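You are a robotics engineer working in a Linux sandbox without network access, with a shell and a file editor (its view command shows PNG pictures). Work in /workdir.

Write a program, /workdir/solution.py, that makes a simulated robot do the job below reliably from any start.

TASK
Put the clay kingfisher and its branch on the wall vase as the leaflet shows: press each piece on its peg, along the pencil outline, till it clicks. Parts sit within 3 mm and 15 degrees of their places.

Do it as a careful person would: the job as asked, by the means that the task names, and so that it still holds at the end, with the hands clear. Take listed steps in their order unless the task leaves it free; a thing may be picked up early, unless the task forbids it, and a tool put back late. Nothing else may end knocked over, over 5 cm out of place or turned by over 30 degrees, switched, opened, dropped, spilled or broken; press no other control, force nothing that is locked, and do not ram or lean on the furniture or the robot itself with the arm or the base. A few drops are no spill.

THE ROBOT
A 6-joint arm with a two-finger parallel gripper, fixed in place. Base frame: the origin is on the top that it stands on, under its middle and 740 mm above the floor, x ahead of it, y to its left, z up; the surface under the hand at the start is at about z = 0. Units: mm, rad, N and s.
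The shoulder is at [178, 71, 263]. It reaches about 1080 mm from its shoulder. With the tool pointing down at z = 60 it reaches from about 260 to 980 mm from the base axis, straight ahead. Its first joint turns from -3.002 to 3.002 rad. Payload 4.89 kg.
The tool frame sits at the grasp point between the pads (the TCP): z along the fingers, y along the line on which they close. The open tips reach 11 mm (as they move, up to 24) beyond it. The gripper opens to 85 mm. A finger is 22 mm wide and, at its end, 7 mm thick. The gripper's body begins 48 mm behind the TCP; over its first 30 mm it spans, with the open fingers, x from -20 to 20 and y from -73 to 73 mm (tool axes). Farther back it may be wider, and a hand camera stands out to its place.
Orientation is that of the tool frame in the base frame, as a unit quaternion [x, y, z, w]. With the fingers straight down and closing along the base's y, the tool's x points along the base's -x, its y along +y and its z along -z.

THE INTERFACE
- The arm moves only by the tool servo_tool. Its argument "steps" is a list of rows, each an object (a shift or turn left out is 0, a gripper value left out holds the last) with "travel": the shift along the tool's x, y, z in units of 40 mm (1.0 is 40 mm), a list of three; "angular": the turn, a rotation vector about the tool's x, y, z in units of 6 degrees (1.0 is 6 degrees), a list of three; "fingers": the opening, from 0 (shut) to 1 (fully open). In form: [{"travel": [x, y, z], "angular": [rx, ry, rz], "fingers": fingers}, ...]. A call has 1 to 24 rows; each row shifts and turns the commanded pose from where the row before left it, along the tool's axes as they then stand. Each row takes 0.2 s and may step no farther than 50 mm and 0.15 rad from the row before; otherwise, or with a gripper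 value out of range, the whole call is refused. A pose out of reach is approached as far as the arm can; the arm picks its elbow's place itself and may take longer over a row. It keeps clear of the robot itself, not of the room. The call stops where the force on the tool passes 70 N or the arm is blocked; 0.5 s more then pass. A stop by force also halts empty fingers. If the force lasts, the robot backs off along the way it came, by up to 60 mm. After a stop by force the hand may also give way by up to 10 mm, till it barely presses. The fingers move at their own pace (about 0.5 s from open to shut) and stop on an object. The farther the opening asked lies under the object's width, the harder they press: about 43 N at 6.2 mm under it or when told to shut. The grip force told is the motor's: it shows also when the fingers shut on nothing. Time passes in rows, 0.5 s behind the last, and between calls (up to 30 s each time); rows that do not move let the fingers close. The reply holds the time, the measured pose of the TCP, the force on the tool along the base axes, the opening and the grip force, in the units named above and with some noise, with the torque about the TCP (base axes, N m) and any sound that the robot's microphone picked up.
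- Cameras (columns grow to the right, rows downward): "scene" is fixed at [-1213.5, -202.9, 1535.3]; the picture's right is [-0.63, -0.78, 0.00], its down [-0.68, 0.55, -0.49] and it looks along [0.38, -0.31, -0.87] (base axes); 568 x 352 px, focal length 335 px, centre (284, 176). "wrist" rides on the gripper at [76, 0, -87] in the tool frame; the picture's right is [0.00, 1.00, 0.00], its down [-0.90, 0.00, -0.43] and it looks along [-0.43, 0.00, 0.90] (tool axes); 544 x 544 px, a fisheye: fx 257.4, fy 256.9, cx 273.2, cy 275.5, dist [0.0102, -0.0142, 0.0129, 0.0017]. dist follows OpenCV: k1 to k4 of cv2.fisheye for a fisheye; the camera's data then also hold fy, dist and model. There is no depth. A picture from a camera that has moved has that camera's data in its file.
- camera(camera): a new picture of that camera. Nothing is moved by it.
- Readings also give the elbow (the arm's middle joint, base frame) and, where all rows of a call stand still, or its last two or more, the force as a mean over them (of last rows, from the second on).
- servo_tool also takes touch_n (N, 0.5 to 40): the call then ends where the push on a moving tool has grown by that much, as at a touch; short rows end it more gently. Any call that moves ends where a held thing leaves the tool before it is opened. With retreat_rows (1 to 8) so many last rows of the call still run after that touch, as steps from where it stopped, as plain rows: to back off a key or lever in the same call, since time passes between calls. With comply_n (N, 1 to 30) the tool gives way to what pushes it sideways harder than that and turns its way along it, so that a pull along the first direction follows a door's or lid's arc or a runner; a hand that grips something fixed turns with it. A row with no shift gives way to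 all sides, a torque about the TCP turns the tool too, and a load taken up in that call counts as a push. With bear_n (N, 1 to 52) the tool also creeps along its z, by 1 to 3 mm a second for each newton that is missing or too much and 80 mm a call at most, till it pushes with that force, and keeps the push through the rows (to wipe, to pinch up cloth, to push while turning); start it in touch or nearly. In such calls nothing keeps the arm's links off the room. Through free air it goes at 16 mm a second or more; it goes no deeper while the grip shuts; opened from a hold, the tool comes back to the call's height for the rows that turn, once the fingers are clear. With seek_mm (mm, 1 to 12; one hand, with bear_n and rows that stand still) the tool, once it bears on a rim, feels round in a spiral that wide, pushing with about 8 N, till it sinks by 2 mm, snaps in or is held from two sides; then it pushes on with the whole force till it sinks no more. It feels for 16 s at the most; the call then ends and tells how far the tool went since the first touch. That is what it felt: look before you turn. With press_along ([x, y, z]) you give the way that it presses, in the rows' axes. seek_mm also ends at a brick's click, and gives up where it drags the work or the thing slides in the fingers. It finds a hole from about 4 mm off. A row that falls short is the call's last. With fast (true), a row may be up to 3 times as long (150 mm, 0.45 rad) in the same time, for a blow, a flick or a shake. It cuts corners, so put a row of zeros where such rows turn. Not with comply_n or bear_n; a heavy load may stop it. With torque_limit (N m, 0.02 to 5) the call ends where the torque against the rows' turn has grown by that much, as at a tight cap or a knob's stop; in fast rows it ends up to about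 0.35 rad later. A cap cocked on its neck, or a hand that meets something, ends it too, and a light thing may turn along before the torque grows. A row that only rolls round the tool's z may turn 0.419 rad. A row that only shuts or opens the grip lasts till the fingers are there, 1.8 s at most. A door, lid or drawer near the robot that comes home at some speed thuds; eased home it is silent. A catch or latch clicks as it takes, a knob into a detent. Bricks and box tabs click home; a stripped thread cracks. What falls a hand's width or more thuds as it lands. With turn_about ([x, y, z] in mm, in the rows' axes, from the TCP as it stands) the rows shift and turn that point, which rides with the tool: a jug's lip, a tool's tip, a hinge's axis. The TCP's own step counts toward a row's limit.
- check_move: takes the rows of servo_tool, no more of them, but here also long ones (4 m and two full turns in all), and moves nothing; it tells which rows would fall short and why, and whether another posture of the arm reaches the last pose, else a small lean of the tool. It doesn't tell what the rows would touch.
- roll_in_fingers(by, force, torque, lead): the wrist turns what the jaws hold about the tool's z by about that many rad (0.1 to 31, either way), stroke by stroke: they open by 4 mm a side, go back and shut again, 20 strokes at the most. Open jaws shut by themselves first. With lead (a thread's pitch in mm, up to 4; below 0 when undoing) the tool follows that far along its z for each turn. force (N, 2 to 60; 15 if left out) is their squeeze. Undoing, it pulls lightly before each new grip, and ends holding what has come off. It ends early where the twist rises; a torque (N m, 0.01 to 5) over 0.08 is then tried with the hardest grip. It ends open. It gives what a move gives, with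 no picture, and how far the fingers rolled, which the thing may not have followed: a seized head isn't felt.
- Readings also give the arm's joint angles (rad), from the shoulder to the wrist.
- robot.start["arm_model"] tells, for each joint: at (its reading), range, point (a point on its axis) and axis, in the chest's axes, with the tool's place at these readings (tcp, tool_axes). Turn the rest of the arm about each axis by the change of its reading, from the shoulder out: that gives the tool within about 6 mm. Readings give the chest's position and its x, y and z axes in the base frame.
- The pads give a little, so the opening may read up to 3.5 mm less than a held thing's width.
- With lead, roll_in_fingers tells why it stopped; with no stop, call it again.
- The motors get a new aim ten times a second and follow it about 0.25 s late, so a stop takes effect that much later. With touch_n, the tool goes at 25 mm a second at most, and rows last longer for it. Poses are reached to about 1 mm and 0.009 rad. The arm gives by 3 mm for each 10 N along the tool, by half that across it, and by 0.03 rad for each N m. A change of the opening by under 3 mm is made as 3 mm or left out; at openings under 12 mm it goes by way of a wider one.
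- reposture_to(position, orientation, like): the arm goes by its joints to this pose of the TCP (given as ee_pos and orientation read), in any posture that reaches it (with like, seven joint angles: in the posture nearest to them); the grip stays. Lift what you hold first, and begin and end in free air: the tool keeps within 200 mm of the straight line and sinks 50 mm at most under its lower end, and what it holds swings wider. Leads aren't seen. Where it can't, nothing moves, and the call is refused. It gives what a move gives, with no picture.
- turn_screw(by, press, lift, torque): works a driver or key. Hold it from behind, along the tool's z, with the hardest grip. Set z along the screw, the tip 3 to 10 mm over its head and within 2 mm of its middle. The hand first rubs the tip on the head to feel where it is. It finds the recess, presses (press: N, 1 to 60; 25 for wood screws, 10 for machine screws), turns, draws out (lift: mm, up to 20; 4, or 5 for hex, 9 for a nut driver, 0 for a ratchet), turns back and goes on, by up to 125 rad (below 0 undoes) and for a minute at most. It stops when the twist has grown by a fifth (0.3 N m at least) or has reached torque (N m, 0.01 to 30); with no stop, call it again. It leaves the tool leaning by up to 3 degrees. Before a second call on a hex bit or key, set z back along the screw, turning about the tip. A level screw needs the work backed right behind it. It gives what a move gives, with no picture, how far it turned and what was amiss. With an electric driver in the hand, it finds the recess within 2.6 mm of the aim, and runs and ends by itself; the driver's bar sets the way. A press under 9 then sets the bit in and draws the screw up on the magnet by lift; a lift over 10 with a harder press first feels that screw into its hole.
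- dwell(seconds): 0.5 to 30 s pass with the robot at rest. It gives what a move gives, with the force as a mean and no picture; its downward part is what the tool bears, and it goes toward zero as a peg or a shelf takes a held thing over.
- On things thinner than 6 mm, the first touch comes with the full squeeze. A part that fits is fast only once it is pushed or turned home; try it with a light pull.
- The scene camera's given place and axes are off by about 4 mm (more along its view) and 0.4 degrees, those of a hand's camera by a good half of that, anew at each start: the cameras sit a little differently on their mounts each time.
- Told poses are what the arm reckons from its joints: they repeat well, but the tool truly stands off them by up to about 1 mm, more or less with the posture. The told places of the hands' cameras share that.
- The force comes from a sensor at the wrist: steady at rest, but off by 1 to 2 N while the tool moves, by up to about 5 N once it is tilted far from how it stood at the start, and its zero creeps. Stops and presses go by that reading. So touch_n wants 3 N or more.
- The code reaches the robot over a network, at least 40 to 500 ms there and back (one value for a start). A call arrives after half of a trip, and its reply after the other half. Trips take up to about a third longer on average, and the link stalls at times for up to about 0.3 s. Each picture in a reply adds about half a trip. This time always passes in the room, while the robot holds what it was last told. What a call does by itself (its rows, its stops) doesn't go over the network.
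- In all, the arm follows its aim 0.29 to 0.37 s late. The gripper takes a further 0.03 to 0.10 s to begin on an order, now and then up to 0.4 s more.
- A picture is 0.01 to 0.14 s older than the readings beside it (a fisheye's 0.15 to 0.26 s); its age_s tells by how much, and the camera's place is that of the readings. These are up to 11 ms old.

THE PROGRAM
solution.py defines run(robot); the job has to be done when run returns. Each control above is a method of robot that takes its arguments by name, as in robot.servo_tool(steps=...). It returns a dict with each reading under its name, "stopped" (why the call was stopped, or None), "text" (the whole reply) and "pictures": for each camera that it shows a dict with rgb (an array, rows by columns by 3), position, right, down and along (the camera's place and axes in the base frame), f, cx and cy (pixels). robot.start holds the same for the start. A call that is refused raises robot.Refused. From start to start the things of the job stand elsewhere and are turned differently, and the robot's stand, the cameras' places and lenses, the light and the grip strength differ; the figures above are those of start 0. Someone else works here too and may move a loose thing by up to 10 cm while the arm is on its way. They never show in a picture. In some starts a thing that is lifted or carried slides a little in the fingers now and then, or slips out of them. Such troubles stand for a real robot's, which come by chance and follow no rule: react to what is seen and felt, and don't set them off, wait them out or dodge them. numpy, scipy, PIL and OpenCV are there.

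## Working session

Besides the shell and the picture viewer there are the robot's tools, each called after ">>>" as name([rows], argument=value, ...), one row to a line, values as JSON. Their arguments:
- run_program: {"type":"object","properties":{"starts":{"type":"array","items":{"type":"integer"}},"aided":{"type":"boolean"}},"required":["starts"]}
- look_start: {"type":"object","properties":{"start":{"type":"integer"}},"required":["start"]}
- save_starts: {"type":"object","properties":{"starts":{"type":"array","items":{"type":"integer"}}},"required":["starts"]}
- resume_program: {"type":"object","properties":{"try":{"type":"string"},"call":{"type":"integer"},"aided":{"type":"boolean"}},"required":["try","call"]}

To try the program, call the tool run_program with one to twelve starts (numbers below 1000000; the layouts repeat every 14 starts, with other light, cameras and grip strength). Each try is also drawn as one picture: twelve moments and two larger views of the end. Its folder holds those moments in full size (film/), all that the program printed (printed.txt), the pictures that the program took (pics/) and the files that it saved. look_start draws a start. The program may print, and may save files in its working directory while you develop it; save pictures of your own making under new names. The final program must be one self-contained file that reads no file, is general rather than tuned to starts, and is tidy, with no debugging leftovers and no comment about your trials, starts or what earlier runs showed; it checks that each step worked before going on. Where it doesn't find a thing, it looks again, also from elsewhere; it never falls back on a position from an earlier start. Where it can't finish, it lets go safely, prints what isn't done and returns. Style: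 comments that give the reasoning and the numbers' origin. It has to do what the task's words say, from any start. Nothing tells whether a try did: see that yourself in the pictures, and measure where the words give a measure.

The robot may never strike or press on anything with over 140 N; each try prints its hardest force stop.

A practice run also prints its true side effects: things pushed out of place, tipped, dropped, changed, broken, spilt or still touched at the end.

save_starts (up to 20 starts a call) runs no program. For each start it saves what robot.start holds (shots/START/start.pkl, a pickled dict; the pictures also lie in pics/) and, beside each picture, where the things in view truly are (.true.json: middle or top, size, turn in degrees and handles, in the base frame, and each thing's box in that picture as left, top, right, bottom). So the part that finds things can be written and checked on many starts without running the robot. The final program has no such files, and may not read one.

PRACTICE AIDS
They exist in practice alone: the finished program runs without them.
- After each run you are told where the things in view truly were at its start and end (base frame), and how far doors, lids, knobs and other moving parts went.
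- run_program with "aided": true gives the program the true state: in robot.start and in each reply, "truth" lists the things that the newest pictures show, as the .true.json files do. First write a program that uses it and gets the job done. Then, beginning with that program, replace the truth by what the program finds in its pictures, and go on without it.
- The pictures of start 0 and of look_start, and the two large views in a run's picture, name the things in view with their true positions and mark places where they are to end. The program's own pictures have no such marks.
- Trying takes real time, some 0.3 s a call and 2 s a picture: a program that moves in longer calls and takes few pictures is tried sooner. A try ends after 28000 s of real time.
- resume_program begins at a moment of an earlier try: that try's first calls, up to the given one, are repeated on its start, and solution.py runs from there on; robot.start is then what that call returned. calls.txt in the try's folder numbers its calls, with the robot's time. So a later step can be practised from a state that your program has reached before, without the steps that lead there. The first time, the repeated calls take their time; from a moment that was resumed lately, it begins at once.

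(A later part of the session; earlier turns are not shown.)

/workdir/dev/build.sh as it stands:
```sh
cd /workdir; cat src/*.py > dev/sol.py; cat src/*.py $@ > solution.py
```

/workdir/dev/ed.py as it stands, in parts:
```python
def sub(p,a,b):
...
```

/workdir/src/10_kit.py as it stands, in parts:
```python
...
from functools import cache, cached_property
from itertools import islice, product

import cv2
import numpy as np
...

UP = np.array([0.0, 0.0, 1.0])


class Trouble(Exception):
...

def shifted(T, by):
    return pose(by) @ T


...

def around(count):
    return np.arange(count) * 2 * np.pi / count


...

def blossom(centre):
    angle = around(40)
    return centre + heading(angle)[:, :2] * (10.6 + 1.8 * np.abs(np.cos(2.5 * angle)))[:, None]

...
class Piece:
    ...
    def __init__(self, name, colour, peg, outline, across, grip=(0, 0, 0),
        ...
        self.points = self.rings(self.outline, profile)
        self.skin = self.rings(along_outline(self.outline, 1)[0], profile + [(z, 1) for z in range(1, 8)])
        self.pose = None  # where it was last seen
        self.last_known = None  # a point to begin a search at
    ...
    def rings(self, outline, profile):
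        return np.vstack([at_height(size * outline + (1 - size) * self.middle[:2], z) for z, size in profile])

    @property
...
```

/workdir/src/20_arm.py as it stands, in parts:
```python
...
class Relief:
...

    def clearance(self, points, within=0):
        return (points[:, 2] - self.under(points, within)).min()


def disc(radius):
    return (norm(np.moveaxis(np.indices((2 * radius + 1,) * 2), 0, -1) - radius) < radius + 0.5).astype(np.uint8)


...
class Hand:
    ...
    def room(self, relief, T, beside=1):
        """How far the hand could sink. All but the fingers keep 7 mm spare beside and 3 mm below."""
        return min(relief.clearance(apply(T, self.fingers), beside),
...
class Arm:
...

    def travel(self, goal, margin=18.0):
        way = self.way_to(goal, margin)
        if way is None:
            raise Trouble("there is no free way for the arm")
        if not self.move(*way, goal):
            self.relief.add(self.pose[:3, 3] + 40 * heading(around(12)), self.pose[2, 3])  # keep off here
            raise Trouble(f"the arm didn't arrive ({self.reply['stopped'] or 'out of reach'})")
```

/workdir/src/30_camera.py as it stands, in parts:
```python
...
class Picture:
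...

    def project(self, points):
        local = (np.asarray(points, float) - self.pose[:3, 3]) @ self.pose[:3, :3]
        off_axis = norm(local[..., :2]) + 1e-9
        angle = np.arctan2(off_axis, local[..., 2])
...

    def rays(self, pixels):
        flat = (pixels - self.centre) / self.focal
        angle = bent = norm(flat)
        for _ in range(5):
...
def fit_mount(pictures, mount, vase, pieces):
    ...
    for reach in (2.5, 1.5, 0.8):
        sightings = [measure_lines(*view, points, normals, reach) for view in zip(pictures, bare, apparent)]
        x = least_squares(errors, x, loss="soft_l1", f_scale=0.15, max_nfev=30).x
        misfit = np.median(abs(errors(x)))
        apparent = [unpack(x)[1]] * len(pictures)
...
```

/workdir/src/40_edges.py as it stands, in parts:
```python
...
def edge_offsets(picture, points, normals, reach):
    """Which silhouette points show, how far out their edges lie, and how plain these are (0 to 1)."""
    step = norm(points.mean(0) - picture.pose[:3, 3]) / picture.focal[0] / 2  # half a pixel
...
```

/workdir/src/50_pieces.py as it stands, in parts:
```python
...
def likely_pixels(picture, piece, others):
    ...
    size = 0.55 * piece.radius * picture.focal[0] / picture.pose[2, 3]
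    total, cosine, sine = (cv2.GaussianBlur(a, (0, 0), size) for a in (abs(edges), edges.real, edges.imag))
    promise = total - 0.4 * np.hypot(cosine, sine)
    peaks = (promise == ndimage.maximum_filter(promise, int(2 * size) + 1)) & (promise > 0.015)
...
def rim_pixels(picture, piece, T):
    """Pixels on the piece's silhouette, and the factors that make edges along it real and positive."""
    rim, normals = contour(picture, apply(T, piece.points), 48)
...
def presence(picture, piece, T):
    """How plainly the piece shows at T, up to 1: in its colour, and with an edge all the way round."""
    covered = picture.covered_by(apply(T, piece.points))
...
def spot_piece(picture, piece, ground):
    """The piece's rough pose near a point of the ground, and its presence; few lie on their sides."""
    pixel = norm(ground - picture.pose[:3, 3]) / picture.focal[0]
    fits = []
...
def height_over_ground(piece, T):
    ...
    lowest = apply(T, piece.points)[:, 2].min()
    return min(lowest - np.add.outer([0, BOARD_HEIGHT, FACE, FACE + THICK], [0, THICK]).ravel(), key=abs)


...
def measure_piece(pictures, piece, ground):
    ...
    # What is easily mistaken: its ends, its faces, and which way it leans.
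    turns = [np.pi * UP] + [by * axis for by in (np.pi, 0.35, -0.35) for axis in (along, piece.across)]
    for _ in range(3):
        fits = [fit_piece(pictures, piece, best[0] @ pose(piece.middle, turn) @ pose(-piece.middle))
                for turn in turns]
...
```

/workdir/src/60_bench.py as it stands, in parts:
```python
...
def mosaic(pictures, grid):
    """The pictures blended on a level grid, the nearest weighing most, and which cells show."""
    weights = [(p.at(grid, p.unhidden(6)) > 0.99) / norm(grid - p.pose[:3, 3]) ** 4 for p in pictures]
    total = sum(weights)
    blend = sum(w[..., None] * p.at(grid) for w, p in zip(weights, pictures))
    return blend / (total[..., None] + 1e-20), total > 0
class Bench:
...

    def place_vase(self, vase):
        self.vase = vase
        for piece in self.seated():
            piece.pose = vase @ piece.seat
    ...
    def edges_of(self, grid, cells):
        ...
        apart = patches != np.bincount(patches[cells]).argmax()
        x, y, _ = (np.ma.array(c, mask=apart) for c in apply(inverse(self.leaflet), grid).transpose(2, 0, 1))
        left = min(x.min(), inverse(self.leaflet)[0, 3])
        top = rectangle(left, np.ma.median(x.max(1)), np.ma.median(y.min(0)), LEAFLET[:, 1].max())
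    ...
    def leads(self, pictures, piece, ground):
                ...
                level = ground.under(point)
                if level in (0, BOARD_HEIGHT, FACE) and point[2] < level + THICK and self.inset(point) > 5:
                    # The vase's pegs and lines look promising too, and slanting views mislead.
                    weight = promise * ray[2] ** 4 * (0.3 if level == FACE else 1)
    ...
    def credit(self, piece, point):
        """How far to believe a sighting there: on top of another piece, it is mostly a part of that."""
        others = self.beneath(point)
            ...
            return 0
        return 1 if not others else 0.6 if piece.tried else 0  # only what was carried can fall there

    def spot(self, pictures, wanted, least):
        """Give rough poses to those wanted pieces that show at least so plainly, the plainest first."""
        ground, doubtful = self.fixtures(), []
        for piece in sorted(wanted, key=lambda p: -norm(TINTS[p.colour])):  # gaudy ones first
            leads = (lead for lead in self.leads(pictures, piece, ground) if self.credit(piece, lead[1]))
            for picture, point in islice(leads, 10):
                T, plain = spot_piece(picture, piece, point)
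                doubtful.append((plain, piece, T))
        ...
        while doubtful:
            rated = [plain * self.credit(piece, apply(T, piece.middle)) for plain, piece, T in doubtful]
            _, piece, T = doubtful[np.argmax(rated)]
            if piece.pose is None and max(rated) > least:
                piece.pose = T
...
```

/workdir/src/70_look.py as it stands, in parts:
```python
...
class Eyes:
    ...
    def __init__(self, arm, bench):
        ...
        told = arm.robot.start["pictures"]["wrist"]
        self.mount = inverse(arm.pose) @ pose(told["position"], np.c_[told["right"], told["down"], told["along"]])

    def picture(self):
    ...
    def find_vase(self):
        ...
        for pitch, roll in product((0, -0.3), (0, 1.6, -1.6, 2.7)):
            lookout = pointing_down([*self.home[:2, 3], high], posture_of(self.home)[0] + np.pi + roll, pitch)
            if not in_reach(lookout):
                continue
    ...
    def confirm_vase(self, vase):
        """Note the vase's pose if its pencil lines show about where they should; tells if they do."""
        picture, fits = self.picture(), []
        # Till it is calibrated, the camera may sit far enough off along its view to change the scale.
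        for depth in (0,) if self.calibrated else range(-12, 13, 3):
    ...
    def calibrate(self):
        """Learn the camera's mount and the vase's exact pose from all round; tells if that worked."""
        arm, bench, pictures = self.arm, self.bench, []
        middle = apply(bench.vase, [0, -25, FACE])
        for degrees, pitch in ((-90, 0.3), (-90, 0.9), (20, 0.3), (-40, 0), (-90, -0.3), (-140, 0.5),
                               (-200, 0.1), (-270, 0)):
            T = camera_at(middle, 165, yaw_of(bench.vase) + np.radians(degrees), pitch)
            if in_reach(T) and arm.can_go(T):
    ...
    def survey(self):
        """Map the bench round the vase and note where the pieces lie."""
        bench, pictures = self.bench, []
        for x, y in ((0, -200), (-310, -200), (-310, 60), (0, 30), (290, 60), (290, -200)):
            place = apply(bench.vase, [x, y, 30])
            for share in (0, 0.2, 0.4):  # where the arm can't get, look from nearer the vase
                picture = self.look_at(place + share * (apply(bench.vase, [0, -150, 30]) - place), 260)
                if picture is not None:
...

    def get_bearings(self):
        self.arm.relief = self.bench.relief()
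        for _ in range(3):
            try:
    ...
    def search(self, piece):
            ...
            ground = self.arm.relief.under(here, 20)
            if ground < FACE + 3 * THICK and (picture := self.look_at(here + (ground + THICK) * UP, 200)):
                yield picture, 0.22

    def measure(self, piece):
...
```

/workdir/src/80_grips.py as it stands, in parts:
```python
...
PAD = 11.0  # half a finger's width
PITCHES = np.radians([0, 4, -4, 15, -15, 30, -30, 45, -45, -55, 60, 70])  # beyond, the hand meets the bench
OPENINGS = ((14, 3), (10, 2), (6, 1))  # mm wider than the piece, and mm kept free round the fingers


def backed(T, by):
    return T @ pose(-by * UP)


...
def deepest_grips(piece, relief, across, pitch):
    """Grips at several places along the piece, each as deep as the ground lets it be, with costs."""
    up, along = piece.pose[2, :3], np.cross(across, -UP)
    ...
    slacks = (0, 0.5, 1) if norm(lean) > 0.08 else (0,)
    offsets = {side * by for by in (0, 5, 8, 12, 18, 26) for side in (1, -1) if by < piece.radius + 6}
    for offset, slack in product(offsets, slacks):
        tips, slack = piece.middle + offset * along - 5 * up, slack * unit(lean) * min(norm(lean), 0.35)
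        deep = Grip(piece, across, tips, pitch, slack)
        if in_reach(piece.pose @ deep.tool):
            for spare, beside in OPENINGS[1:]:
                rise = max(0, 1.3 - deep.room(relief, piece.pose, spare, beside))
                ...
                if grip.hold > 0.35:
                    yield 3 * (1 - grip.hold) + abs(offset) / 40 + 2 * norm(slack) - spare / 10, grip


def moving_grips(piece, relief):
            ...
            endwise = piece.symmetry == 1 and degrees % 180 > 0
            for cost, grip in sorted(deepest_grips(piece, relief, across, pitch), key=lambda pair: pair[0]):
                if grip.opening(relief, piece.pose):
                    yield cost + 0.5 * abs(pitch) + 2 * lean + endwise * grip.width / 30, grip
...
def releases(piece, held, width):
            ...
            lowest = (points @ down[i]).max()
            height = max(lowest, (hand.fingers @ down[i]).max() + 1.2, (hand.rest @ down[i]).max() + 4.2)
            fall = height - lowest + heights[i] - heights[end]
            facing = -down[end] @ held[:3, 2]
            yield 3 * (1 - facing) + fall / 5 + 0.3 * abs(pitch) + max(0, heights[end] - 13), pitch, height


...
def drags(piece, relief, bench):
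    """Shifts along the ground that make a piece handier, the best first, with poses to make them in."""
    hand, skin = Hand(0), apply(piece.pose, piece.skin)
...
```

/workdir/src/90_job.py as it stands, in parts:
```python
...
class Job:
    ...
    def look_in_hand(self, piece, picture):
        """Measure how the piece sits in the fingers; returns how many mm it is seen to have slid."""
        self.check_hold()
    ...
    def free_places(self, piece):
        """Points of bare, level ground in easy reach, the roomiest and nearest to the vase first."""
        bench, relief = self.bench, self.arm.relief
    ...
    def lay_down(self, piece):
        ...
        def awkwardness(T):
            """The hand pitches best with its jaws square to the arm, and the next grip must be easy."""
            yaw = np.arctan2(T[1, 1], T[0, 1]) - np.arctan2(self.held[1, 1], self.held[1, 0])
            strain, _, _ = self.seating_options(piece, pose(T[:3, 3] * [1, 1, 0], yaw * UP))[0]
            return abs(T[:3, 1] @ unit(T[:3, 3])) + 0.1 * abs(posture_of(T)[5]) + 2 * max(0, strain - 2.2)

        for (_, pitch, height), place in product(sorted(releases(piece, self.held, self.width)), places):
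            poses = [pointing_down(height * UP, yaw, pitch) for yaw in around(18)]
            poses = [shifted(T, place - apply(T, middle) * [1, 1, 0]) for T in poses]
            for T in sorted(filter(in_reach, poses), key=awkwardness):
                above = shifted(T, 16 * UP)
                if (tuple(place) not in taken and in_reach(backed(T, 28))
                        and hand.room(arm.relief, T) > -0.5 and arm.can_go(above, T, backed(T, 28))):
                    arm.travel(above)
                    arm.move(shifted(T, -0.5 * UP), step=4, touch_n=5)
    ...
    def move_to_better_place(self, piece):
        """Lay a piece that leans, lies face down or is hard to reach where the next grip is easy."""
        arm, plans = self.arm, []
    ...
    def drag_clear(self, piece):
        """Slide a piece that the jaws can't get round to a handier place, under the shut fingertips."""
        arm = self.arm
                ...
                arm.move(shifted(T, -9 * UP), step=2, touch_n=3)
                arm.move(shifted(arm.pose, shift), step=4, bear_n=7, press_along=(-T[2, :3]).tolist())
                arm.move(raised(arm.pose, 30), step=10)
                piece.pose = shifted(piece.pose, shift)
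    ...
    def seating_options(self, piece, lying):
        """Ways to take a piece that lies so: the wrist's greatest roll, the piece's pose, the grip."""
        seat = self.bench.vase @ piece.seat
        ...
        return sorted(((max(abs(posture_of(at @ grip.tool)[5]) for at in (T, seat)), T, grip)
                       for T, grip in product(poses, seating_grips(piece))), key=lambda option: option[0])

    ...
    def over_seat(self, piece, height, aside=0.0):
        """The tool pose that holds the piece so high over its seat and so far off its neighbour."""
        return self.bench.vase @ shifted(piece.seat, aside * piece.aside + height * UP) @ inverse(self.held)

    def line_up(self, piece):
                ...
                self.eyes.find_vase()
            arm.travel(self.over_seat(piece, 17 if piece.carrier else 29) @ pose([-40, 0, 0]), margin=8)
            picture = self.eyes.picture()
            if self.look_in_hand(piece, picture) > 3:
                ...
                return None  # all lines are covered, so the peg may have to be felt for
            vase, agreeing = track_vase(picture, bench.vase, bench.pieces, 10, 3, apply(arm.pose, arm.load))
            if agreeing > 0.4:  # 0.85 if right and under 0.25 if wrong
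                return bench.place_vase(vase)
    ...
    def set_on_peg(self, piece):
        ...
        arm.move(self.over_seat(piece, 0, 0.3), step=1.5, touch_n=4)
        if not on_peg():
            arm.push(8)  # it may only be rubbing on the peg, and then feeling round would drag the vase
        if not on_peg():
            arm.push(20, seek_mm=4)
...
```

```bash
cd /workdir && cp -r src /tmp/src_before_tidy && cat > /tmp/e.py <<'E'
import sys;sys.path.insert(0,'dev')
from ed import *
def many(f,*pairs):
    for a,b in zip(pairs[::2],pairs[1::2]): sub('src/'+f,a,b)
many('10_kit.py',
'''        self.skin = self.rings(along_outline(self.outline, 1)[0], profile + [(z, 1) for z in range(1, 8)])
''','''        wall = [(z, 1) for z in range(1, 8)]
        self.skin = self.rings(along_outline(self.outline, 1)[0], profile + wall)
''',
'''        return np.vstack([at_height(size * outline + (1 - size) * self.middle[:2], z) for z, size in profile])
''','''        """The outline at each height of a profile, shrunk to the size that it has there."""
        return np.vstack([at_height(size * outline + (1 - size) * self.middle[:2], z)
                          for z, size in profile])
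''',
'''def blossom(centre):
''','''def blossom(centre):
    """Five round petals."""
''',
'''def around(count):
''','''def around(count):
    """So many angles, evenly spread over a full turn."""
''',
'''def shifted(T, by):
''','''def shifted(T, by):
    """The pose moved along the axes that it is given in."""
''')
many('20_arm.py',
'''    return (norm(np.moveaxis(np.indices((2 * radius + 1,) * 2), 0, -1) - radius) < radius + 0.5).astype(np.uint8)
''','''    rows, columns = np.indices((2 * radius + 1,) * 2) - radius
    return (np.hypot(rows, columns) < radius + 0.5).astype(np.uint8)
''',
'All but the fingers keep 7 mm spare beside and 3 mm below.','All but the fingers keep 7 mm free beside, 3 mm below.',
'''            self.relief.add(self.pose[:3, 3] + 40 * heading(around(12)), self.pose[2, 3])  # keep off here
''','''            # Whatever has stopped it, keep off this place from now on.
            self.relief.add(self.pose[:3, 3] + 40 * heading(around(12)), self.pose[2, 3])
''',
'''    def travel(self, goal, margin=18.0):
''','''    def travel(self, goal, margin=18.0):
        """Go to a pose, passing so many mm over all that is in between."""
''',
'''    def clearance(self, points, within=0):
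''','''    def clearance(self, points, within=0):
        """How far these points could sink together."""
''')
many('30_camera.py',
'''        sightings = [measure_lines(*view, points, normals, reach) for view in zip(pictures, bare, apparent)]
''','''        sightings = [measure_lines(*view, points, normals, reach)
                     for view in zip(pictures, bare, apparent)]
''',
'''    def project(self, points):
''','''    def project(self, points):
        """The pixels of points in the room, by OpenCV's fisheye model."""
''',
'''    def rays(self, pixels):
''','''    def rays(self, pixels):
        """The directions in the room that these pixels look along."""
''')
many('40_edges.py','Which silhouette points show, how far out their edges lie, and how plain these are (0 to 1).','Which silhouette points show, how far out their edges lie, and how plainly (0 to 1).')
many('50_pieces.py',
'''    total, cosine, sine = (cv2.GaussianBlur(a, (0, 0), size) for a in (abs(edges), edges.real, edges.imag))
''','''    total, cosine, sine = (cv2.GaussianBlur(part, (0, 0), size)
                           for part in (abs(edges), edges.real, edges.imag))
''',
"Pixels on the piece's silhouette, and the factors that make edges along it real and positive.","Pixels on the piece's silhouette, and factors that make edges along it real and positive.",
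"How plainly the piece shows at T, up to 1: in its colour, and with an edge all the way round.","How plainly the piece shows at T, up to 1: in its colour, and with an edge all round.",
'''    """The piece's rough pose near a point of the ground, and its presence; few lie on their sides."""
''','''    """The piece's rough pose near a point of the ground, and its presence; most lie face up."""
''',
'''    return min(lowest - np.add.outer([0, BOARD_HEIGHT, FACE, FACE + THICK], [0, THICK]).ravel(), key=abs)
''','''    levels = np.add.outer([0, BOARD_HEIGHT, FACE, FACE + THICK], [0, THICK])
    return min(lowest - levels.ravel(), key=abs)
''',
'''    turns = [np.pi * UP] + [by * axis for by in (np.pi, 0.35, -0.35) for axis in (along, piece.across)]
''','''    turns = [np.pi * UP] + [by * axis for by in (np.pi, 0.35, -0.35)
                            for axis in (along, piece.across)]
''')
many('60_bench.py',
'''    weights = [(p.at(grid, p.unhidden(6)) > 0.99) / norm(grid - p.pose[:3, 3]) ** 4 for p in pictures]
''','''    weights = [(p.at(grid, p.unhidden(6)) > 0.99) / norm(grid - p.pose[:3, 3]) ** 4
               for p in pictures]
''',
'''        x, y, _ = (np.ma.array(c, mask=apart) for c in apply(inverse(self.leaflet), grid).transpose(2, 0, 1))
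''','''        local = apply(inverse(self.leaflet), grid)
        x, y = (np.ma.array(local[..., axis], mask=apart) for axis in (0, 1))
''',
'''                if level in (0, BOARD_HEIGHT, FACE) and point[2] < level + THICK and self.inset(point) > 5:
''','''                on_top = level in (0, BOARD_HEIGHT, FACE) and point[2] < level + THICK
                if on_top and self.inset(point) > 5:
''',
"How far to believe a sighting there: on top of another piece, it is mostly a part of that.","How far to believe a sighting there: on another piece, it is mostly a part of that.",
'''        return 1 if not others else 0.6 if piece.tried else 0  # only what was carried can fall there
''','''        if others:
            return 0.6 if piece.tried else 0  # only what was carried can have fallen there
        return 1
''',
"Give rough poses to those wanted pieces that show at least so plainly, the plainest first.","Give rough poses to the wanted pieces that show at least so plainly, plainest first.",
'''            leads = (lead for lead in self.leads(pictures, piece, ground) if self.credit(piece, lead[1]))
''','''            leads = (lead for lead in self.leads(pictures, piece, ground)
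                     if self.credit(piece, lead[1]))
''',
'''            rated = [plain * self.credit(piece, apply(T, piece.middle)) for plain, piece, T in doubtful]
''','''            rated = [plain * self.credit(piece, apply(T, piece.middle))
                     for plain, piece, T in doubtful]
''',
'''    def place_vase(self, vase):
''','''    def place_vase(self, vase):
        """Note where the vase lies, and with it all that is seated on it."""
''')
many('70_look.py',
'''        self.mount = inverse(arm.pose) @ pose(told["position"], np.c_[told["right"], told["down"], told["along"]])
''','''        axes = np.c_[told["right"], told["down"], told["along"]]
        self.mount = inverse(arm.pose) @ pose(told["position"], axes)
''',
'''            lookout = pointing_down([*self.home[:2, 3], high], posture_of(self.home)[0] + np.pi + roll, pitch)
''','''            yaw = posture_of(self.home)[0] + np.pi + roll
            lookout = pointing_down([*self.home[:2, 3], high], yaw, pitch)
''',
"Note the vase's pose if its pencil lines show about where they should; tells if they do.","Tells whether the pencil lines show about where they should; if so, notes the pose.",
"# Till it is calibrated, the camera may sit far enough off along its view to change the scale.","# Till it is calibrated, the camera may sit so far off along its view that the scale errs.",
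"Learn the camera's mount and the vase's exact pose from all round; tells if that worked.","Learn the camera's mount and the vase's exact pose from all round; tells if it worked.",
'''        for degrees, pitch in ((-90, 0.3), (-90, 0.9), (20, 0.3), (-40, 0), (-90, -0.3), (-140, 0.5),
                               (-200, 0.1), (-270, 0)):
''','''        for degrees, pitch in ((-90, 0.3), (-90, 0.9), (20, 0.3), (-40, 0),
                               (-90, -0.3), (-140, 0.5), (-200, 0.1), (-270, 0)):
''',
'''        bench, pictures = self.bench, []
        for x, y in ((0, -200)''','''        bench, pictures = self.bench, []
        foot = apply(bench.vase, [0, -150, 30])
        for x, y in ((0, -200)''',
'place + share * (apply(bench.vase, [0, -150, 30]) - place)','place + share * (foot - place)',
'''            if ground < FACE + 3 * THICK and (picture := self.look_at(here + (ground + THICK) * UP, 200)):
                yield picture, 0.22
''','''            target = here + (ground + THICK) * UP
            if ground < FACE + 3 * THICK and (picture := self.look_at(target, 200)):
                yield picture, 0.22
''',
'''    def get_bearings(self):
''','''    def get_bearings(self):
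        """All that has to be seen before the first piece is touched."""
''')
many('80_grips.py',
'''PITCHES = np.radians([0, 4, -4, 15, -15, 30, -30, 45, -45, -55, 60, 70])  # beyond, the hand meets the bench
''','''# Pitched any farther, the camera or the wrist would meet the bench.
PITCHES = np.radians([0, 4, -4, 15, -15, 30, -30, 45, -45, -55, 60, 70])
''',
'''def backed(T, by):
''','''def backed(T, by):
    """A tool pose drawn back along the fingers."""
''',
"Grips at several places along the piece, each as deep as the ground lets it be, with costs.","Grips at several places along the piece, each as deep as the ground allows, with costs.",
'''    offsets = {side * by for by in (0, 5, 8, 12, 18, 26) for side in (1, -1) if by < piece.radius + 6}
    for offset, slack in product(offsets, slacks):
        tips, slack = piece.middle + offset * along - 5 * up, slack * unit(lean) * min(norm(lean), 0.35)
''','''    offsets = {side * by for by in (0, 5, 8, 12, 18, 26) for side in (1, -1)
               if by < piece.radius + 6}
    for offset, share in product(offsets, slacks):
        tips = piece.middle + offset * along - 5 * up
        slack = share * unit(lean) * min(norm(lean), 0.35)
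''',
'''                    yield 3 * (1 - grip.hold) + abs(offset) / 40 + 2 * norm(slack) - spare / 10, grip
''','''                    cost = 3 * (1 - grip.hold) + abs(offset) / 40 + 2 * norm(slack) - spare / 10
                    yield cost, grip
''',
'''            for cost, grip in sorted(deepest_grips(piece, relief, across, pitch), key=lambda pair: pair[0]):
''','''            for cost, grip in sorted(deepest_grips(piece, relief, across, pitch), key=FIRST):
''',
'''            height = max(lowest, (hand.fingers @ down[i]).max() + 1.2, (hand.rest @ down[i]).max() + 4.2)
''','''            height = max(lowest, (hand.fingers @ down[i]).max() + 1.2,
                         (hand.rest @ down[i]).max() + 4.2)
''',
'''            yield 3 * (1 - facing) + fall / 5 + 0.3 * abs(pitch) + max(0, heights[end] - 13), pitch, height
''','''            on_end = max(0, heights[end] - 13)  # a piece that stands so high may topple later
            yield 3 * (1 - facing) + fall / 5 + 0.3 * abs(pitch) + on_end, pitch, height
''',
"Shifts along the ground that make a piece handier, the best first, with poses to make them in.","Shifts along the ground that make a piece handier, the best first, each with a tool pose.")
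many('90_job.py',
"Measure how the piece sits in the fingers; returns how many mm it is seen to have slid.","Measure how the piece sits in the fingers; returns how many mm it has slid.",
"Points of bare, level ground in easy reach, the roomiest and nearest to the vase first.","Points of bare, level ground in easy reach, the roomiest and nearest the vase first.",
"The hand pitches best with its jaws square to the arm, and the next grip must be easy.","The hand pitches best with its jaws square to the arm; the next grip must be easy.",
'''            return abs(T[:3, 1] @ unit(T[:3, 3])) + 0.1 * abs(posture_of(T)[5]) + 2 * max(0, strain - 2.2)

        for (_, pitch, height), place in product(sorted(releases(piece, self.held, self.width)), places):
''','''            return (abs(T[:3, 1] @ unit(T[:3, 3])) + 0.1 * abs(posture_of(T)[5])
                    + 2 * max(0, strain - 2.2))

        ways = sorted(releases(piece, self.held, self.width))
        for (_, pitch, height), place in product(ways, places):
''',
'''                above = shifted(T, 16 * UP)
                if (tuple(place) not in taken and in_reach(backed(T, 28))
                        and hand.room(arm.relief, T) > -0.5 and arm.can_go(above, T, backed(T, 28))):
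''','''                above, away = shifted(T, 16 * UP), backed(T, 28)
                if (tuple(place) not in taken and in_reach(away)
                        and hand.room(arm.relief, T) > -0.5 and arm.can_go(above, T, away)):
''',
"Lay a piece that leans, lies face down or is hard to reach where the next grip is easy.","Lay a piece that leans, is face down or is hard to reach where the next grip is easy.",
"Slide a piece that the jaws can't get round to a handier place, under the shut fingertips.","Slide a piece that the jaws can't get round to a handier place, under the fingertips.",
'''                arm.move(shifted(arm.pose, shift), step=4, bear_n=7, press_along=(-T[2, :3]).tolist())
''','''                down = (-T[2, :3]).tolist()  # in the tool's axes
                arm.move(shifted(arm.pose, shift), step=4, bear_n=7, press_along=down)
''',
"Ways to take a piece that lies so: the wrist's greatest roll, the piece's pose, the grip.","Ways to take a piece that lies so: the wrist's greatest roll, its pose and the grip.",
'key=lambda option: option[0])','key=FIRST)',
'''        return self.bench.vase @ shifted(piece.seat, aside * piece.aside + height * UP) @ inverse(self.held)
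''','''        seat = shifted(piece.seat, aside * piece.aside + height * UP)
        return self.bench.vase @ seat @ inverse(self.held)
''',
'''            arm.travel(self.over_seat(piece, 17 if piece.carrier else 29) @ pose([-40, 0, 0]), margin=8)
''','''            height = 17 if piece.carrier else 29  # 5 mm over two layers of pieces
            arm.travel(self.over_seat(piece, height) @ pose([-40, 0, 0]), margin=8)
''',
'''            vase, agreeing = track_vase(picture, bench.vase, bench.pieces, 10, 3, apply(arm.pose, arm.load))
''','''            load = apply(arm.pose, arm.load)
            vase, agreeing = track_vase(picture, bench.vase, bench.pieces, 10, 3, load)
''',
'''        if not on_peg():
            arm.push(8)  # it may only be rubbing on the peg, and then feeling round would drag the vase
''','''        if not on_peg():  # if it only rubs on the peg, feeling round would drag the vase along
            arm.push(8)
''')
import re,glob
for f in glob.glob('src/*.py'):
    s=open(f).read()
    s=re.sub(r'key=lambda (\w+): \1\[0\]','key=FIRST',s);s=re.sub(r'key=lambda (\w+): \1\[1\]','key=SECOND',s)
    open(f,'w').write(s)
many('10_kit.py','from itertools import islice, product\n','from itertools import islice, product\nfrom operator import itemgetter\n','UP = np.array([0.0, 0.0, 1.0])\n','UP = np.array([0.0, 0.0, 1.0])\nFIRST, SECOND = itemgetter(0), itemgetter(1)\n')
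E
python3 /tmp/e.py; bash dev/build.sh; grep -n '.\{101,\}' src/*.py | cut -c1-170; cat dev/build.sh; python3 -c "import ast;ast.parse(open('solution.py').read())"; cat -s solution.py | wc -l; grep -n -B3 '^# -----' solution.py | cut -c1-50 | head -60
```

```text
src/90_job.py:126:            repeats = sum(norm(turn_of(inverse(grip.tool) @ other.tool)) < 0.2 for other in piece.tried)
cd /workdir; cat src/*.py > dev/sol.py; cat src/*.py $@ > solution.py
1792
27-    """Trying the same again at once wouldn't h
28-
29-
30:# ---------------------------------------------
--
108-    return point(s), np.c_[tangent[:, 1], -tan
109-
110-
111:# --------------------------------------------
--
230-    ]
231-
232-
233:# --------------------------------------------
--
330-    return mask > 0
331-
332-
333:# --------------------------------------------
--
520-            raise Trouble(f"the arm didn't arr
521-
522-
523:# --------------------------------------------
--
638-    return T @ pose(-apply(CAMERA, distance * 
639-
640-
641:# --------------------------------------------
--
761-    return *unpack(x), misfit
762-
763-
764:# --------------------------------------------
--
837-    return T, agreement.sum() / max(len(agreem
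838-
839-
840:# --------------------------------------------
--
978-    return shifted(T, -height * UP) if abs(hei
979-
980-
981:# --------------------------------------------
--
1173-            doubtful = [sighting for sighting
1174-
1175-
1176:# -------------------------------------------
--
1382-        raise DeadEnd("it couldn't be made ou
1383-
1384-
1385:# -------------------------------------------
--
1543-                yield shift, T
1544-
1545-
1546:# -------------------------------------------
```

```bash
cd /workdir && cat > /tmp/e.py <<'E'
import sys;sys.path.insert(0,'dev')
from ed import *
sub('src/90_job.py','''< 0.2 for other in piece.tried)''','''< 0.2
                          for other in piece.tried)''')
E
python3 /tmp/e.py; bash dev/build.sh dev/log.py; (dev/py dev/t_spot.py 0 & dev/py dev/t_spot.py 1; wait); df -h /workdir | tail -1
```

```text
0 [('yellow leaf', False)]; 2 []; 4 []; 6 []; 8 [('eye', False)]; 10 []; 12 []; 1 []; 3 []; 5 []; 7 []; 9 []; 11 []; 13 []; /dev/vda        252G  5.1G   77G   7% /
```

>>> run_program(starts=[32,42,44,49,51,52,55], aided=true)

```text
start 32: the program ran to its end; ended at 1383 s after 787 calls; force stops 0; side effects: none; picture: runs/020_start32/film.png
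truly, at the start (base frame, mm): terracotta wall vase middle [483.0, -310.0, 26.0], turned -48.0 degrees; clay kingfisher body middle [227.0, -309.0, 15.0], turned 34.0 degrees; clay kingfisher tail middle [183.0, -160.0, 18.0], turned 98.0 degrees; clay kingfisher head middle [344.0, 21.0, 20.0], turned -97.0 degrees; clay kingfisher beak middle [274.0, -116.0, 18.0], turned -75.0 degrees; clay kingfisher wing middle [182.0, -69.0, 18.0], turned -55.0 degrees; clay kingfisher eye middle [303.0, -273.0, 18.0], turned -173.0 degrees; long clay branch middle [710.0, -489.0, 18.0], turned -122.0 degrees; short clay twig middle [639.0, -706.0, 13.0], turned 176.0 degrees; green clay leaf middle [495.0, -495.0, 6.0], turned -85.0 degrees; yellow clay leaf middle [766.0, -444.0, 18.0], turned 165.0 degrees; clay fish middle [450.0, -131.0, 18.0], turned -137.0 degrees; pink clay flower middle [773.0, -550.0, 18.0], turned 50.0 degrees; pink clay flower middle [725.0, -558.0, 18.0], turned -58.0 degrees; pink clay flower middle [436.0, -723.0, 6.0], turned 5.0 degrees
truly, at the end (base frame, mm): terracotta wall vase middle [483.0, -311.0, 26.0], turned -48.0 degrees; clay kingfisher body middle [450.0, -305.0, 54.0], turned -48.0 degrees; clay kingfisher tail middle [398.0, -341.0, 52.0], turned -48.0 degrees; clay kingfisher head middle [497.0, -271.0, 54.0], turned -48.0 degrees; clay kingfisher beak middle [532.0, -313.0, 52.0], turned -48.0 degrees; clay kingfisher wing middle [448.0, -302.0, 63.0], turned -47.0 degrees; clay kingfisher eye middle [504.0, -276.0, 63.0], turned 16.0 degrees; long clay branch middle [483.0, -357.0, 52.0], turned -48.0 degrees; short clay twig middle [439.0, -369.0, 52.0], turned -47.0 degrees; green clay leaf middle [502.0, -330.0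, 52.0], turned -49.0 degrees; yellow clay leaf middle [487.0, -386.0, 52.0], turned -48.0 degrees; clay fish middle [409.0, -389.0, 52.0], turned -48.0 degrees; pink clay flower middle [533.0, -347.0, 52.0], turned 24.0 degrees; pink clay flower middle [458.0, -410.0, 52.0], turned -47.0 degrees; pink clay flower middle [387.0, -310.0, 52.0], turned 24.0 degrees; bird ware board middle [293.0, -117.0, 6.0], turned -45.0 degrees
NOT SEATED [] t 1382.7 cpu 97 pics 111 seeks ['body'] ["body: its hole didn't find the peg", 'branch: it has slid in the fingers', 'All pieces have clicked home.']

start 42: the program ran to its end; ended at 1253 s after 611 calls; force stops 0; side effects: none; picture: runs/020_start42/film.png
truly, at the start (base frame, mm): terracotta wall vase middle [601.0, -425.0, 26.0], turned -45.0 degrees; clay kingfisher body middle [462.0, -267.0, 20.0], turned -8.0 degrees; clay kingfisher tail middle [415.0, -414.0, 12.0], turned 129.0 degrees; clay kingfisher head middle [492.0, -105.0, 20.0], turned 112.0 degrees; clay kingfisher beak middle [380.0, -223.0, 18.0], turned -75.0 degrees; clay kingfisher wing middle [294.0, -171.0, 18.0], turned 89.0 degrees; clay kingfisher eye middle [431.0, -202.0, 18.0], turned 9.0 degrees; long clay branch middle [627.0, -853.0, 6.0], turned 51.0 degrees; short clay twig middle [549.0, -739.0, 6.0], turned 165.0 degrees; green clay leaf middle [462.0, -632.0, 6.0], turned -11.0 degrees; yellow clay leaf middle [732.0, -497.0, 14.0], turned 176.0 degrees; clay fish middle [374.0, -478.0, 6.0], turned -111.0 degrees; pink clay flower middle [884.0, -500.0, 18.0], turned 57.0 degrees; pink clay flower middle [698.0, -567.0, 18.0], turned 65.0 degrees; pink clay flower middle [823.0, -456.0, 18.0], turned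 -144.0 degrees; bird ware board middle [400.0, -223.0, 6.0], turned -45.0 degrees
truly, at the end (base frame, mm): terracotta wall vase middle [599.0, -424.0, 26.0], turned -45.0 degrees; clay kingfisher body middle [566.0, -420.0, 54.0], turned -46.0 degrees; clay kingfisher tail middle [516.0, -459.0, 52.0], turned -44.0 degrees; clay kingfisher head middle [611.0, -383.0, 54.0], turned -44.0 degrees; clay kingfisher beak middle [649.0, -424.0, 52.0], turned -45.0 degrees; clay kingfisher wing middle [563.0, -417.0, 63.0], turned -45.0 degrees; clay kingfisher eye middle [618.0, -388.0, 63.0], turned -6.0 degrees; long clay branch middle [602.0, -470.0, 52.0], turned -45.0 degrees; short clay twig middle [558.0, -484.0, 52.0], turned -45.0 degrees; green clay leaf middle [619.0, -443.0, 52.0], turned -45.0 degrees; yellow clay leaf middle [606.0, -499.0, 52.0], turned -45.0 degrees; clay fish middle [529.0, -506.0, 52.0], turned -45.0 degrees; pink clay flower middle [503.0, -428.0, 52.0], turned 99.0 degrees; pink clay flower middle [650.0, -458.0, 52.0], turned 26.0 degrees; pink clay flower middle [578.0, -524.0, 52.0], turned 170.0 degrees; foliage ware board middle [803.0, -626.0, 6.0], turned -45.0 degrees
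NOT SEATED [] t 1253.1 cpu 77 pics 90 seeks None ["wing: the arm didn't arrive (out of reach)", 'All pieces have clicked home.']

start 44: the program ran to its end; ended at 1192 s after 636 calls; force stops 0; side effects: none; picture: runs/020_start44/film.png
truly, at the start (base frame, mm): terracotta wall vase middle [572.0, 126.0, 26.0], turned 1.0 degrees; clay kingfisher body middle [343.0, -27.0, 20.0], turned -136.0 degrees; clay kingfisher tail middle [230.0, -5.0, 18.0], turned 13.0 degrees; clay kingfisher head middle [502.0, -55.0, 8.0], turned 4.0 degrees; clay kingfisher beak middle [276.0, 111.0, 18.0], turned -30.0 degrees; clay kingfisher wing middle [311.0, 185.0, 18.0], turned -32.0 degrees; long clay branch middle [770.0, -97.0, 6.0], turned 0.0 degrees; green clay leaf middle [948.0, 128.0, 18.0], turned 88.0 degrees; yellow clay leaf middle [572.0, -91.0, 6.0], turned 139.0 degrees; clay fish middle [263.0, 282.0, 18.0], turned -67.0 degrees; pink clay flower middle [875.0, 82.0, 18.0], turned -108.0 degrees; pink clay flower middle [712.0, 155.0, 11.0], turned -3.0 degrees; kingfisher leaflet middle [575.0, 389.0, 133.0], turned 0.0 degrees; bird ware board middle [290.0, 125.0, 6.0], turned 0.0 degrees
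truly, at the end (base frame, mm): terracotta wall vase middle [571.0, 127.0, 26.0], turned 1.0 degrees; clay kingfisher body middle [545.0, 105.0, 54.0], turned 1.0 degrees; clay kingfisher tail middle [537.0, 42.0, 52.0], turned 1.0 degrees; clay kingfisher head middle [550.0, 163.0, 54.0], turned 1.0 degrees; clay kingfisher beak middle [605.0, 161.0, 52.0], turned 0.0 degrees; clay kingfisher wing middle [540.0, 106.0, 63.0], turned 1.0 degrees; clay kingfisher eye middle [558.0, 165.0, 63.0], turned -78.0 degrees; long clay branch middle [606.0, 96.0, 52.0], turned 0.0 degrees; short clay twig middle [585.0, 55.0, 52.0], turned 1.0 degrees; green clay leaf middle [597.0, 127.0, 52.0], turned 0.0 degrees; yellow clay leaf middle [629.0, 79.0, 52.0], turned 1.0 degrees; clay fish middle [580.0, 19.0, 52.0], turned 0.0 degrees; pink clay flower middle [507.0, 54.0, 52.0], turned -72.0 degrees; pink clay flower middle [628.0, 42.0, 52.0], turned 0.0 degrees; pink clay flower middle [631.0, 139.0, 52.0], turned 71.0 degrees; foliage ware board middle [860.0, 125.0, 6.0], turned 0.0 degrees
NOT SEATED [] t 1192.3 cpu 107 pics 94 seeks None ['All pieces have clicked home.']

start 49: the program ran to its end; ended at 1111 s after 608 calls; force stops 0; side effects: none; picture: runs/020_start49/film.png
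truly, at the start (base frame, mm): terracotta wall vase middle [565.0, -389.0, 26.0], turned -45.0 degrees; clay kingfisher body middle [328.0, -48.0, 20.0], turned 99.0 degrees; clay kingfisher head middle [386.0, -490.0, 8.0], turned -55.0 degrees; clay kingfisher beak middle [344.0, -187.0, 18.0], turned -75.0 degrees; clay kingfisher wing middle [282.0, -439.0, 6.0], turned -153.0 degrees; clay kingfisher eye middle [426.0, -54.0, 18.0], turned -93.0 degrees; long clay branch middle [438.0, -558.0, 6.0], turned 140.0 degrees; short clay twig middle [651.0, -641.0, 18.0], turned -131.0 degrees; clay fish middle [351.0, -284.0, 18.0], turned -98.0 degrees; pink clay flower middle [819.0, -527.0, 18.0], turned -172.0 degrees; pink clay flower middle [588.0, -629.0, 18.0], turned -61.0 degrees; pink clay flower middle [745.0, -436.0, 18.0], turned -147.0 degrees
truly, at the end (base frame, mm): terracotta wall vase middle [564.0, -389.0, 26.0], turned -45.0 degrees; clay kingfisher body middle [531.0, -385.0, 54.0], turned -45.0 degrees; clay kingfisher tail middle [481.0, -423.0, 52.0], turned -45.0 degrees; clay kingfisher head middle [576.0, -348.0, 54.0], turned -45.0 degrees; clay kingfisher beak middle [613.0, -389.0, 52.0], turned -45.0 degrees; clay kingfisher wing middle [528.0, -381.0, 63.0], turned -45.0 degrees; clay kingfisher eye middle [583.0, -353.0, 63.0], turned -137.0 degrees; long clay branch middle [567.0, -435.0, 52.0], turned -45.0 degrees; short clay twig middle [523.0, -449.0, 52.0], turned -44.0 degrees; green clay leaf middle [584.0, -407.0, 52.0], turned -45.0 degrees; yellow clay leaf middle [571.0, -463.0, 52.0], turned -44.0 degrees; clay fish middle [494.0, -470.0, 52.0], turned -45.0 degrees; pink clay flower middle [468.0, -393.0,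 52.0], turned 27.0 degrees; pink clay flower middle [544.0, -489.0, 52.0], turned -45.0 degrees; pink clay flower middle [614.0, -423.0, 52.0], turned 170.0 degrees; foliage ware board middle [767.0, -590.0, 6.0], turned -45.0 degrees
NOT SEATED [] t 1111.0 cpu 76 pics 90 seeks None ['All pieces have clicked home.']

start 51: the program ran to its end; ended at 1112 s after 640 calls; force stops 0; side effects: none; picture: runs/020_start51/film.png
truly, at the start (base frame, mm): terracotta wall vase middle [601.0, -283.0, 26.0], turned -45.0 degrees; clay kingfisher body middle [373.0, 42.0, 20.0], turned -102.0 degrees; clay kingfisher tail middle [475.0, -103.0, 18.0], turned -173.0 degrees; clay kingfisher head middle [403.0, -192.0, 20.0], turned 177.0 degrees; clay kingfisher beak middle [380.0, -81.0, 18.0], turned -75.0 degrees; clay kingfisher wing middle [579.0, -91.0, 18.0], turned -30.0 degrees; clay kingfisher eye middle [383.0, -247.0, 18.0], turned -125.0 degrees; long clay branch middle [694.0, -652.0, 15.0], turned -170.0 degrees; short clay twig middle [660.0, -559.0, 18.0], turned 60.0 degrees; green clay leaf middle [774.0, -419.0, 18.0], turned -57.0 degrees; yellow clay leaf middle [864.0, -548.0, 18.0], turned -149.0 degrees; clay fish middle [233.0, -267.0, 6.0], turned 82.0 degrees; pink clay flower middle [690.0, -388.0, 6.0], turned 165.0 degrees; pink clay flower middle [860.0, -471.0, 18.0], turned 14.0 degrees; pink clay flower middle [758.0, -580.0, 18.0], turned 2.0 degrees
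truly, at the end (base frame, mm): terracotta wall vase middle [600.0, -282.0, 26.0], turned -45.0 degrees; clay kingfisher body middle [566.0, -279.0, 54.0], turned -45.0 degrees; clay kingfisher tail middle [516.0, -318.0, 52.0], turned -44.0 degrees; clay kingfisher head middle [611.0, -242.0, 54.0], turned -45.0 degrees; clay kingfisher beak middle [649.0, -282.0, 52.0], turned -44.0 degrees; clay kingfisher wing middle [564.0, -275.0, 63.0], turned -44.0 degrees; clay kingfisher eye middle [618.0, -247.0, 63.0], turned -82.0 degrees; long clay branch middle [602.0, -329.0, 52.0], turned -45.0 degrees; short clay twig middle [559.0, -343.0, 52.0], turned -45.0 degrees; green clay leaf middle [619.0, -301.0, 52.0], turned -45.0 degrees; yellow clay leaf middle [607.0, -357.0, 52.0], turned -46.0 degrees; clay fish middle [529.0, -364.0, 52.0], turned -45.0 degrees; pink clay flower middle [650.0, -317.0, 52.0], turned -117.0 degrees; pink clay flower middle [503.0, -287.0, 52.0], turned 101.0 degrees; pink clay flower middle [580.0, -383.0, 52.0], turned -45.0 degrees; bird ware board middle [400.0, -81.0, 6.0], turned -45.0 degrees
NOT SEATED [] t 1111.9 cpu 80 pics 94 seeks None ["beak: the jaws didn't close on it as they should", 'All pieces have clicked home.']

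start 52: the program ran to its end; ended at 1023 s after 604 calls; force stops 0; side effects: none; picture: runs/020_start52/film.png
truly, at the start (base frame, mm): terracotta wall vase middle [574.0, -319.0, 26.0], turned -43.0 degrees; clay kingfisher body middle [408.0, -457.0, 8.0], turned 69.0 degrees; clay kingfisher tail middle [425.0, -79.0, 18.0], turned 89.0 degrees; clay kingfisher head middle [379.0, 33.0, 20.0], turned 156.0 degrees; clay kingfisher beak middle [344.0, -116.0, 18.0], turned -75.0 degrees; clay kingfisher wing middle [266.0, -469.0, 6.0], turned -134.0 degrees; clay kingfisher eye middle [485.0, -16.0, 18.0], turned -58.0 degrees; long clay branch middle [525.0, -600.0, 6.0], turned -106.0 degrees; short clay twig middle [818.0, -523.0, 18.0], turned 40.0 degrees; green clay leaf middle [685.0, -544.0, 18.0], turned 35.0 degrees; clay fish middle [245.0, -55.0, 18.0], turned 6.0 degrees; pink clay flower middle [687.0, -415.0, 18.0], turned -29.0 degrees; pink clay flower middle [603.0, -495.0, 18.0], turned -69.0 degrees; pink clay flower middle [750.0, -449.0, 18.0], turned 165.0 degrees
truly, at the end (base frame, mm): terracotta wall vase middle [573.0, -319.0, 26.0], turned -43.0 degrees; clay kingfisher body middle [540.0, -316.0, 54.0], turned -43.0 degrees; clay kingfisher tail middle [491.0, -357.0, 52.0], turned -42.0 degrees; clay kingfisher head middle [583.0, -278.0, 54.0], turned -42.0 degrees; clay kingfisher beak middle [622.0, -317.0, 52.0], turned -42.0 degrees; clay kingfisher wing middle [537.0, -313.0, 63.0], turned -42.0 degrees; clay kingfisher eye middle [590.0, -282.0, 63.0], turned 84.0 degrees; long clay branch middle [577.0, -365.0, 52.0], turned -43.0 degrees; short clay twig middle [534.0, -381.0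, 52.0], turned -43.0 degrees; green clay leaf middle [593.0, -337.0, 52.0], turned -43.0 degrees; yellow clay leaf middle [583.0, -393.0, 52.0], turned -42.0 degrees; clay fish middle [505.0, -403.0, 52.0], turned -43.0 degrees; pink clay flower middle [556.0, -420.0, 52.0], turned -43.0 degrees; pink clay flower middle [624.0, -351.0, 52.0], turned 172.0 degrees; pink clay flower middle [476.0, -327.0, 52.0], turned 173.0 degrees; foliage ware board middle [767.0, -520.0, 6.0], turned -45.0 degrees
NOT SEATED [] t 1022.8 cpu 71 pics 88 seeks None ['All pieces have clicked home.']

start 55: the program ran to its end; ended at 1115 s after 624 calls; force stops 0; side effects: none; picture: runs/020_start55/film.png
truly, at the start (base frame, mm): terracotta wall vase middle [639.0, -187.0, 26.0], turned -47.0 degrees; clay kingfisher body middle [570.0, 139.0, 16.0], turned -163.0 degrees; clay kingfisher tail middle [415.0, -240.0, 6.0], turned 145.0 degrees; clay kingfisher head middle [561.0, -33.0, 20.0], turned -146.0 degrees; clay kingfisher beak middle [415.0, 25.0, 18.0], turned -75.0 degrees; clay kingfisher wing middle [267.0, -29.0, 18.0], turned 150.0 degrees; clay kingfisher eye middle [407.0, 91.0, 18.0], turned -41.0 degrees; long clay branch middle [774.0, -397.0, 18.0], turned 72.0 degrees; short clay twig middle [872.0, -484.0, 18.0], turned -16.0 degrees; green clay leaf middle [783.0, -510.0, 18.0], turned 46.0 degrees; yellow clay leaf middle [886.0, -422.0, 18.0], turned 51.0 degrees; clay fish middle [442.0, 122.0, 18.0], turned -52.0 degrees; pink clay flower middle [836.0, -262.0, 18.0], turned 28.0 degrees; pink clay flower middle [748.0, -309.0, 18.0], turned -53.0 degrees; pink clay flower middle [791.0, -238.0, 18.0], turned 141.0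 degrees; foliage ware board middle [838.0, -378.0, 6.0], turned -45.0 degrees
truly, at the end (base frame, mm): terracotta wall vase middle [637.0, -185.0, 26.0], turned -46.0 degrees; clay kingfisher body middle [603.0, -181.0, 54.0], turned -47.0 degrees; clay kingfisher tail middle [552.0, -218.0, 52.0], turned -47.0 degrees; clay kingfisher head middle [649.0, -145.0, 54.0], turned -46.0 degrees; clay kingfisher beak middle [686.0, -187.0, 52.0], turned -47.0 degrees; clay kingfisher wing middle [601.0, -177.0, 63.0], turned -47.0 degrees; clay kingfisher eye middle [656.0, -150.0, 63.0], turned 62.0 degrees; long clay branch middle [638.0, -232.0, 52.0], turned -46.0 degrees; short clay twig middle [594.0, -245.0, 52.0], turned -46.0 degrees; green clay leaf middle [655.0, -204.0, 52.0], turned -47.0 degrees; yellow clay leaf middle [642.0, -260.0, 52.0], turned -46.0 degrees; clay fish middle [564.0, -265.0, 52.0], turned -47.0 degrees; pink clay flower middle [541.0, -187.0, 52.0], turned 23.0 degrees; pink clay flower middle [687.0, -221.0, 52.0], turned -48.0 degrees; pink clay flower middle [613.0, -284.0, 52.0], turned 97.0 degrees; foliage ware board middle [838.0, -378.0, 6.0], turned -45.0 degrees
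NOT SEATED [] t 1114.6 cpu 79 pics 89 seeks None ['All pieces have clicked home.']
```

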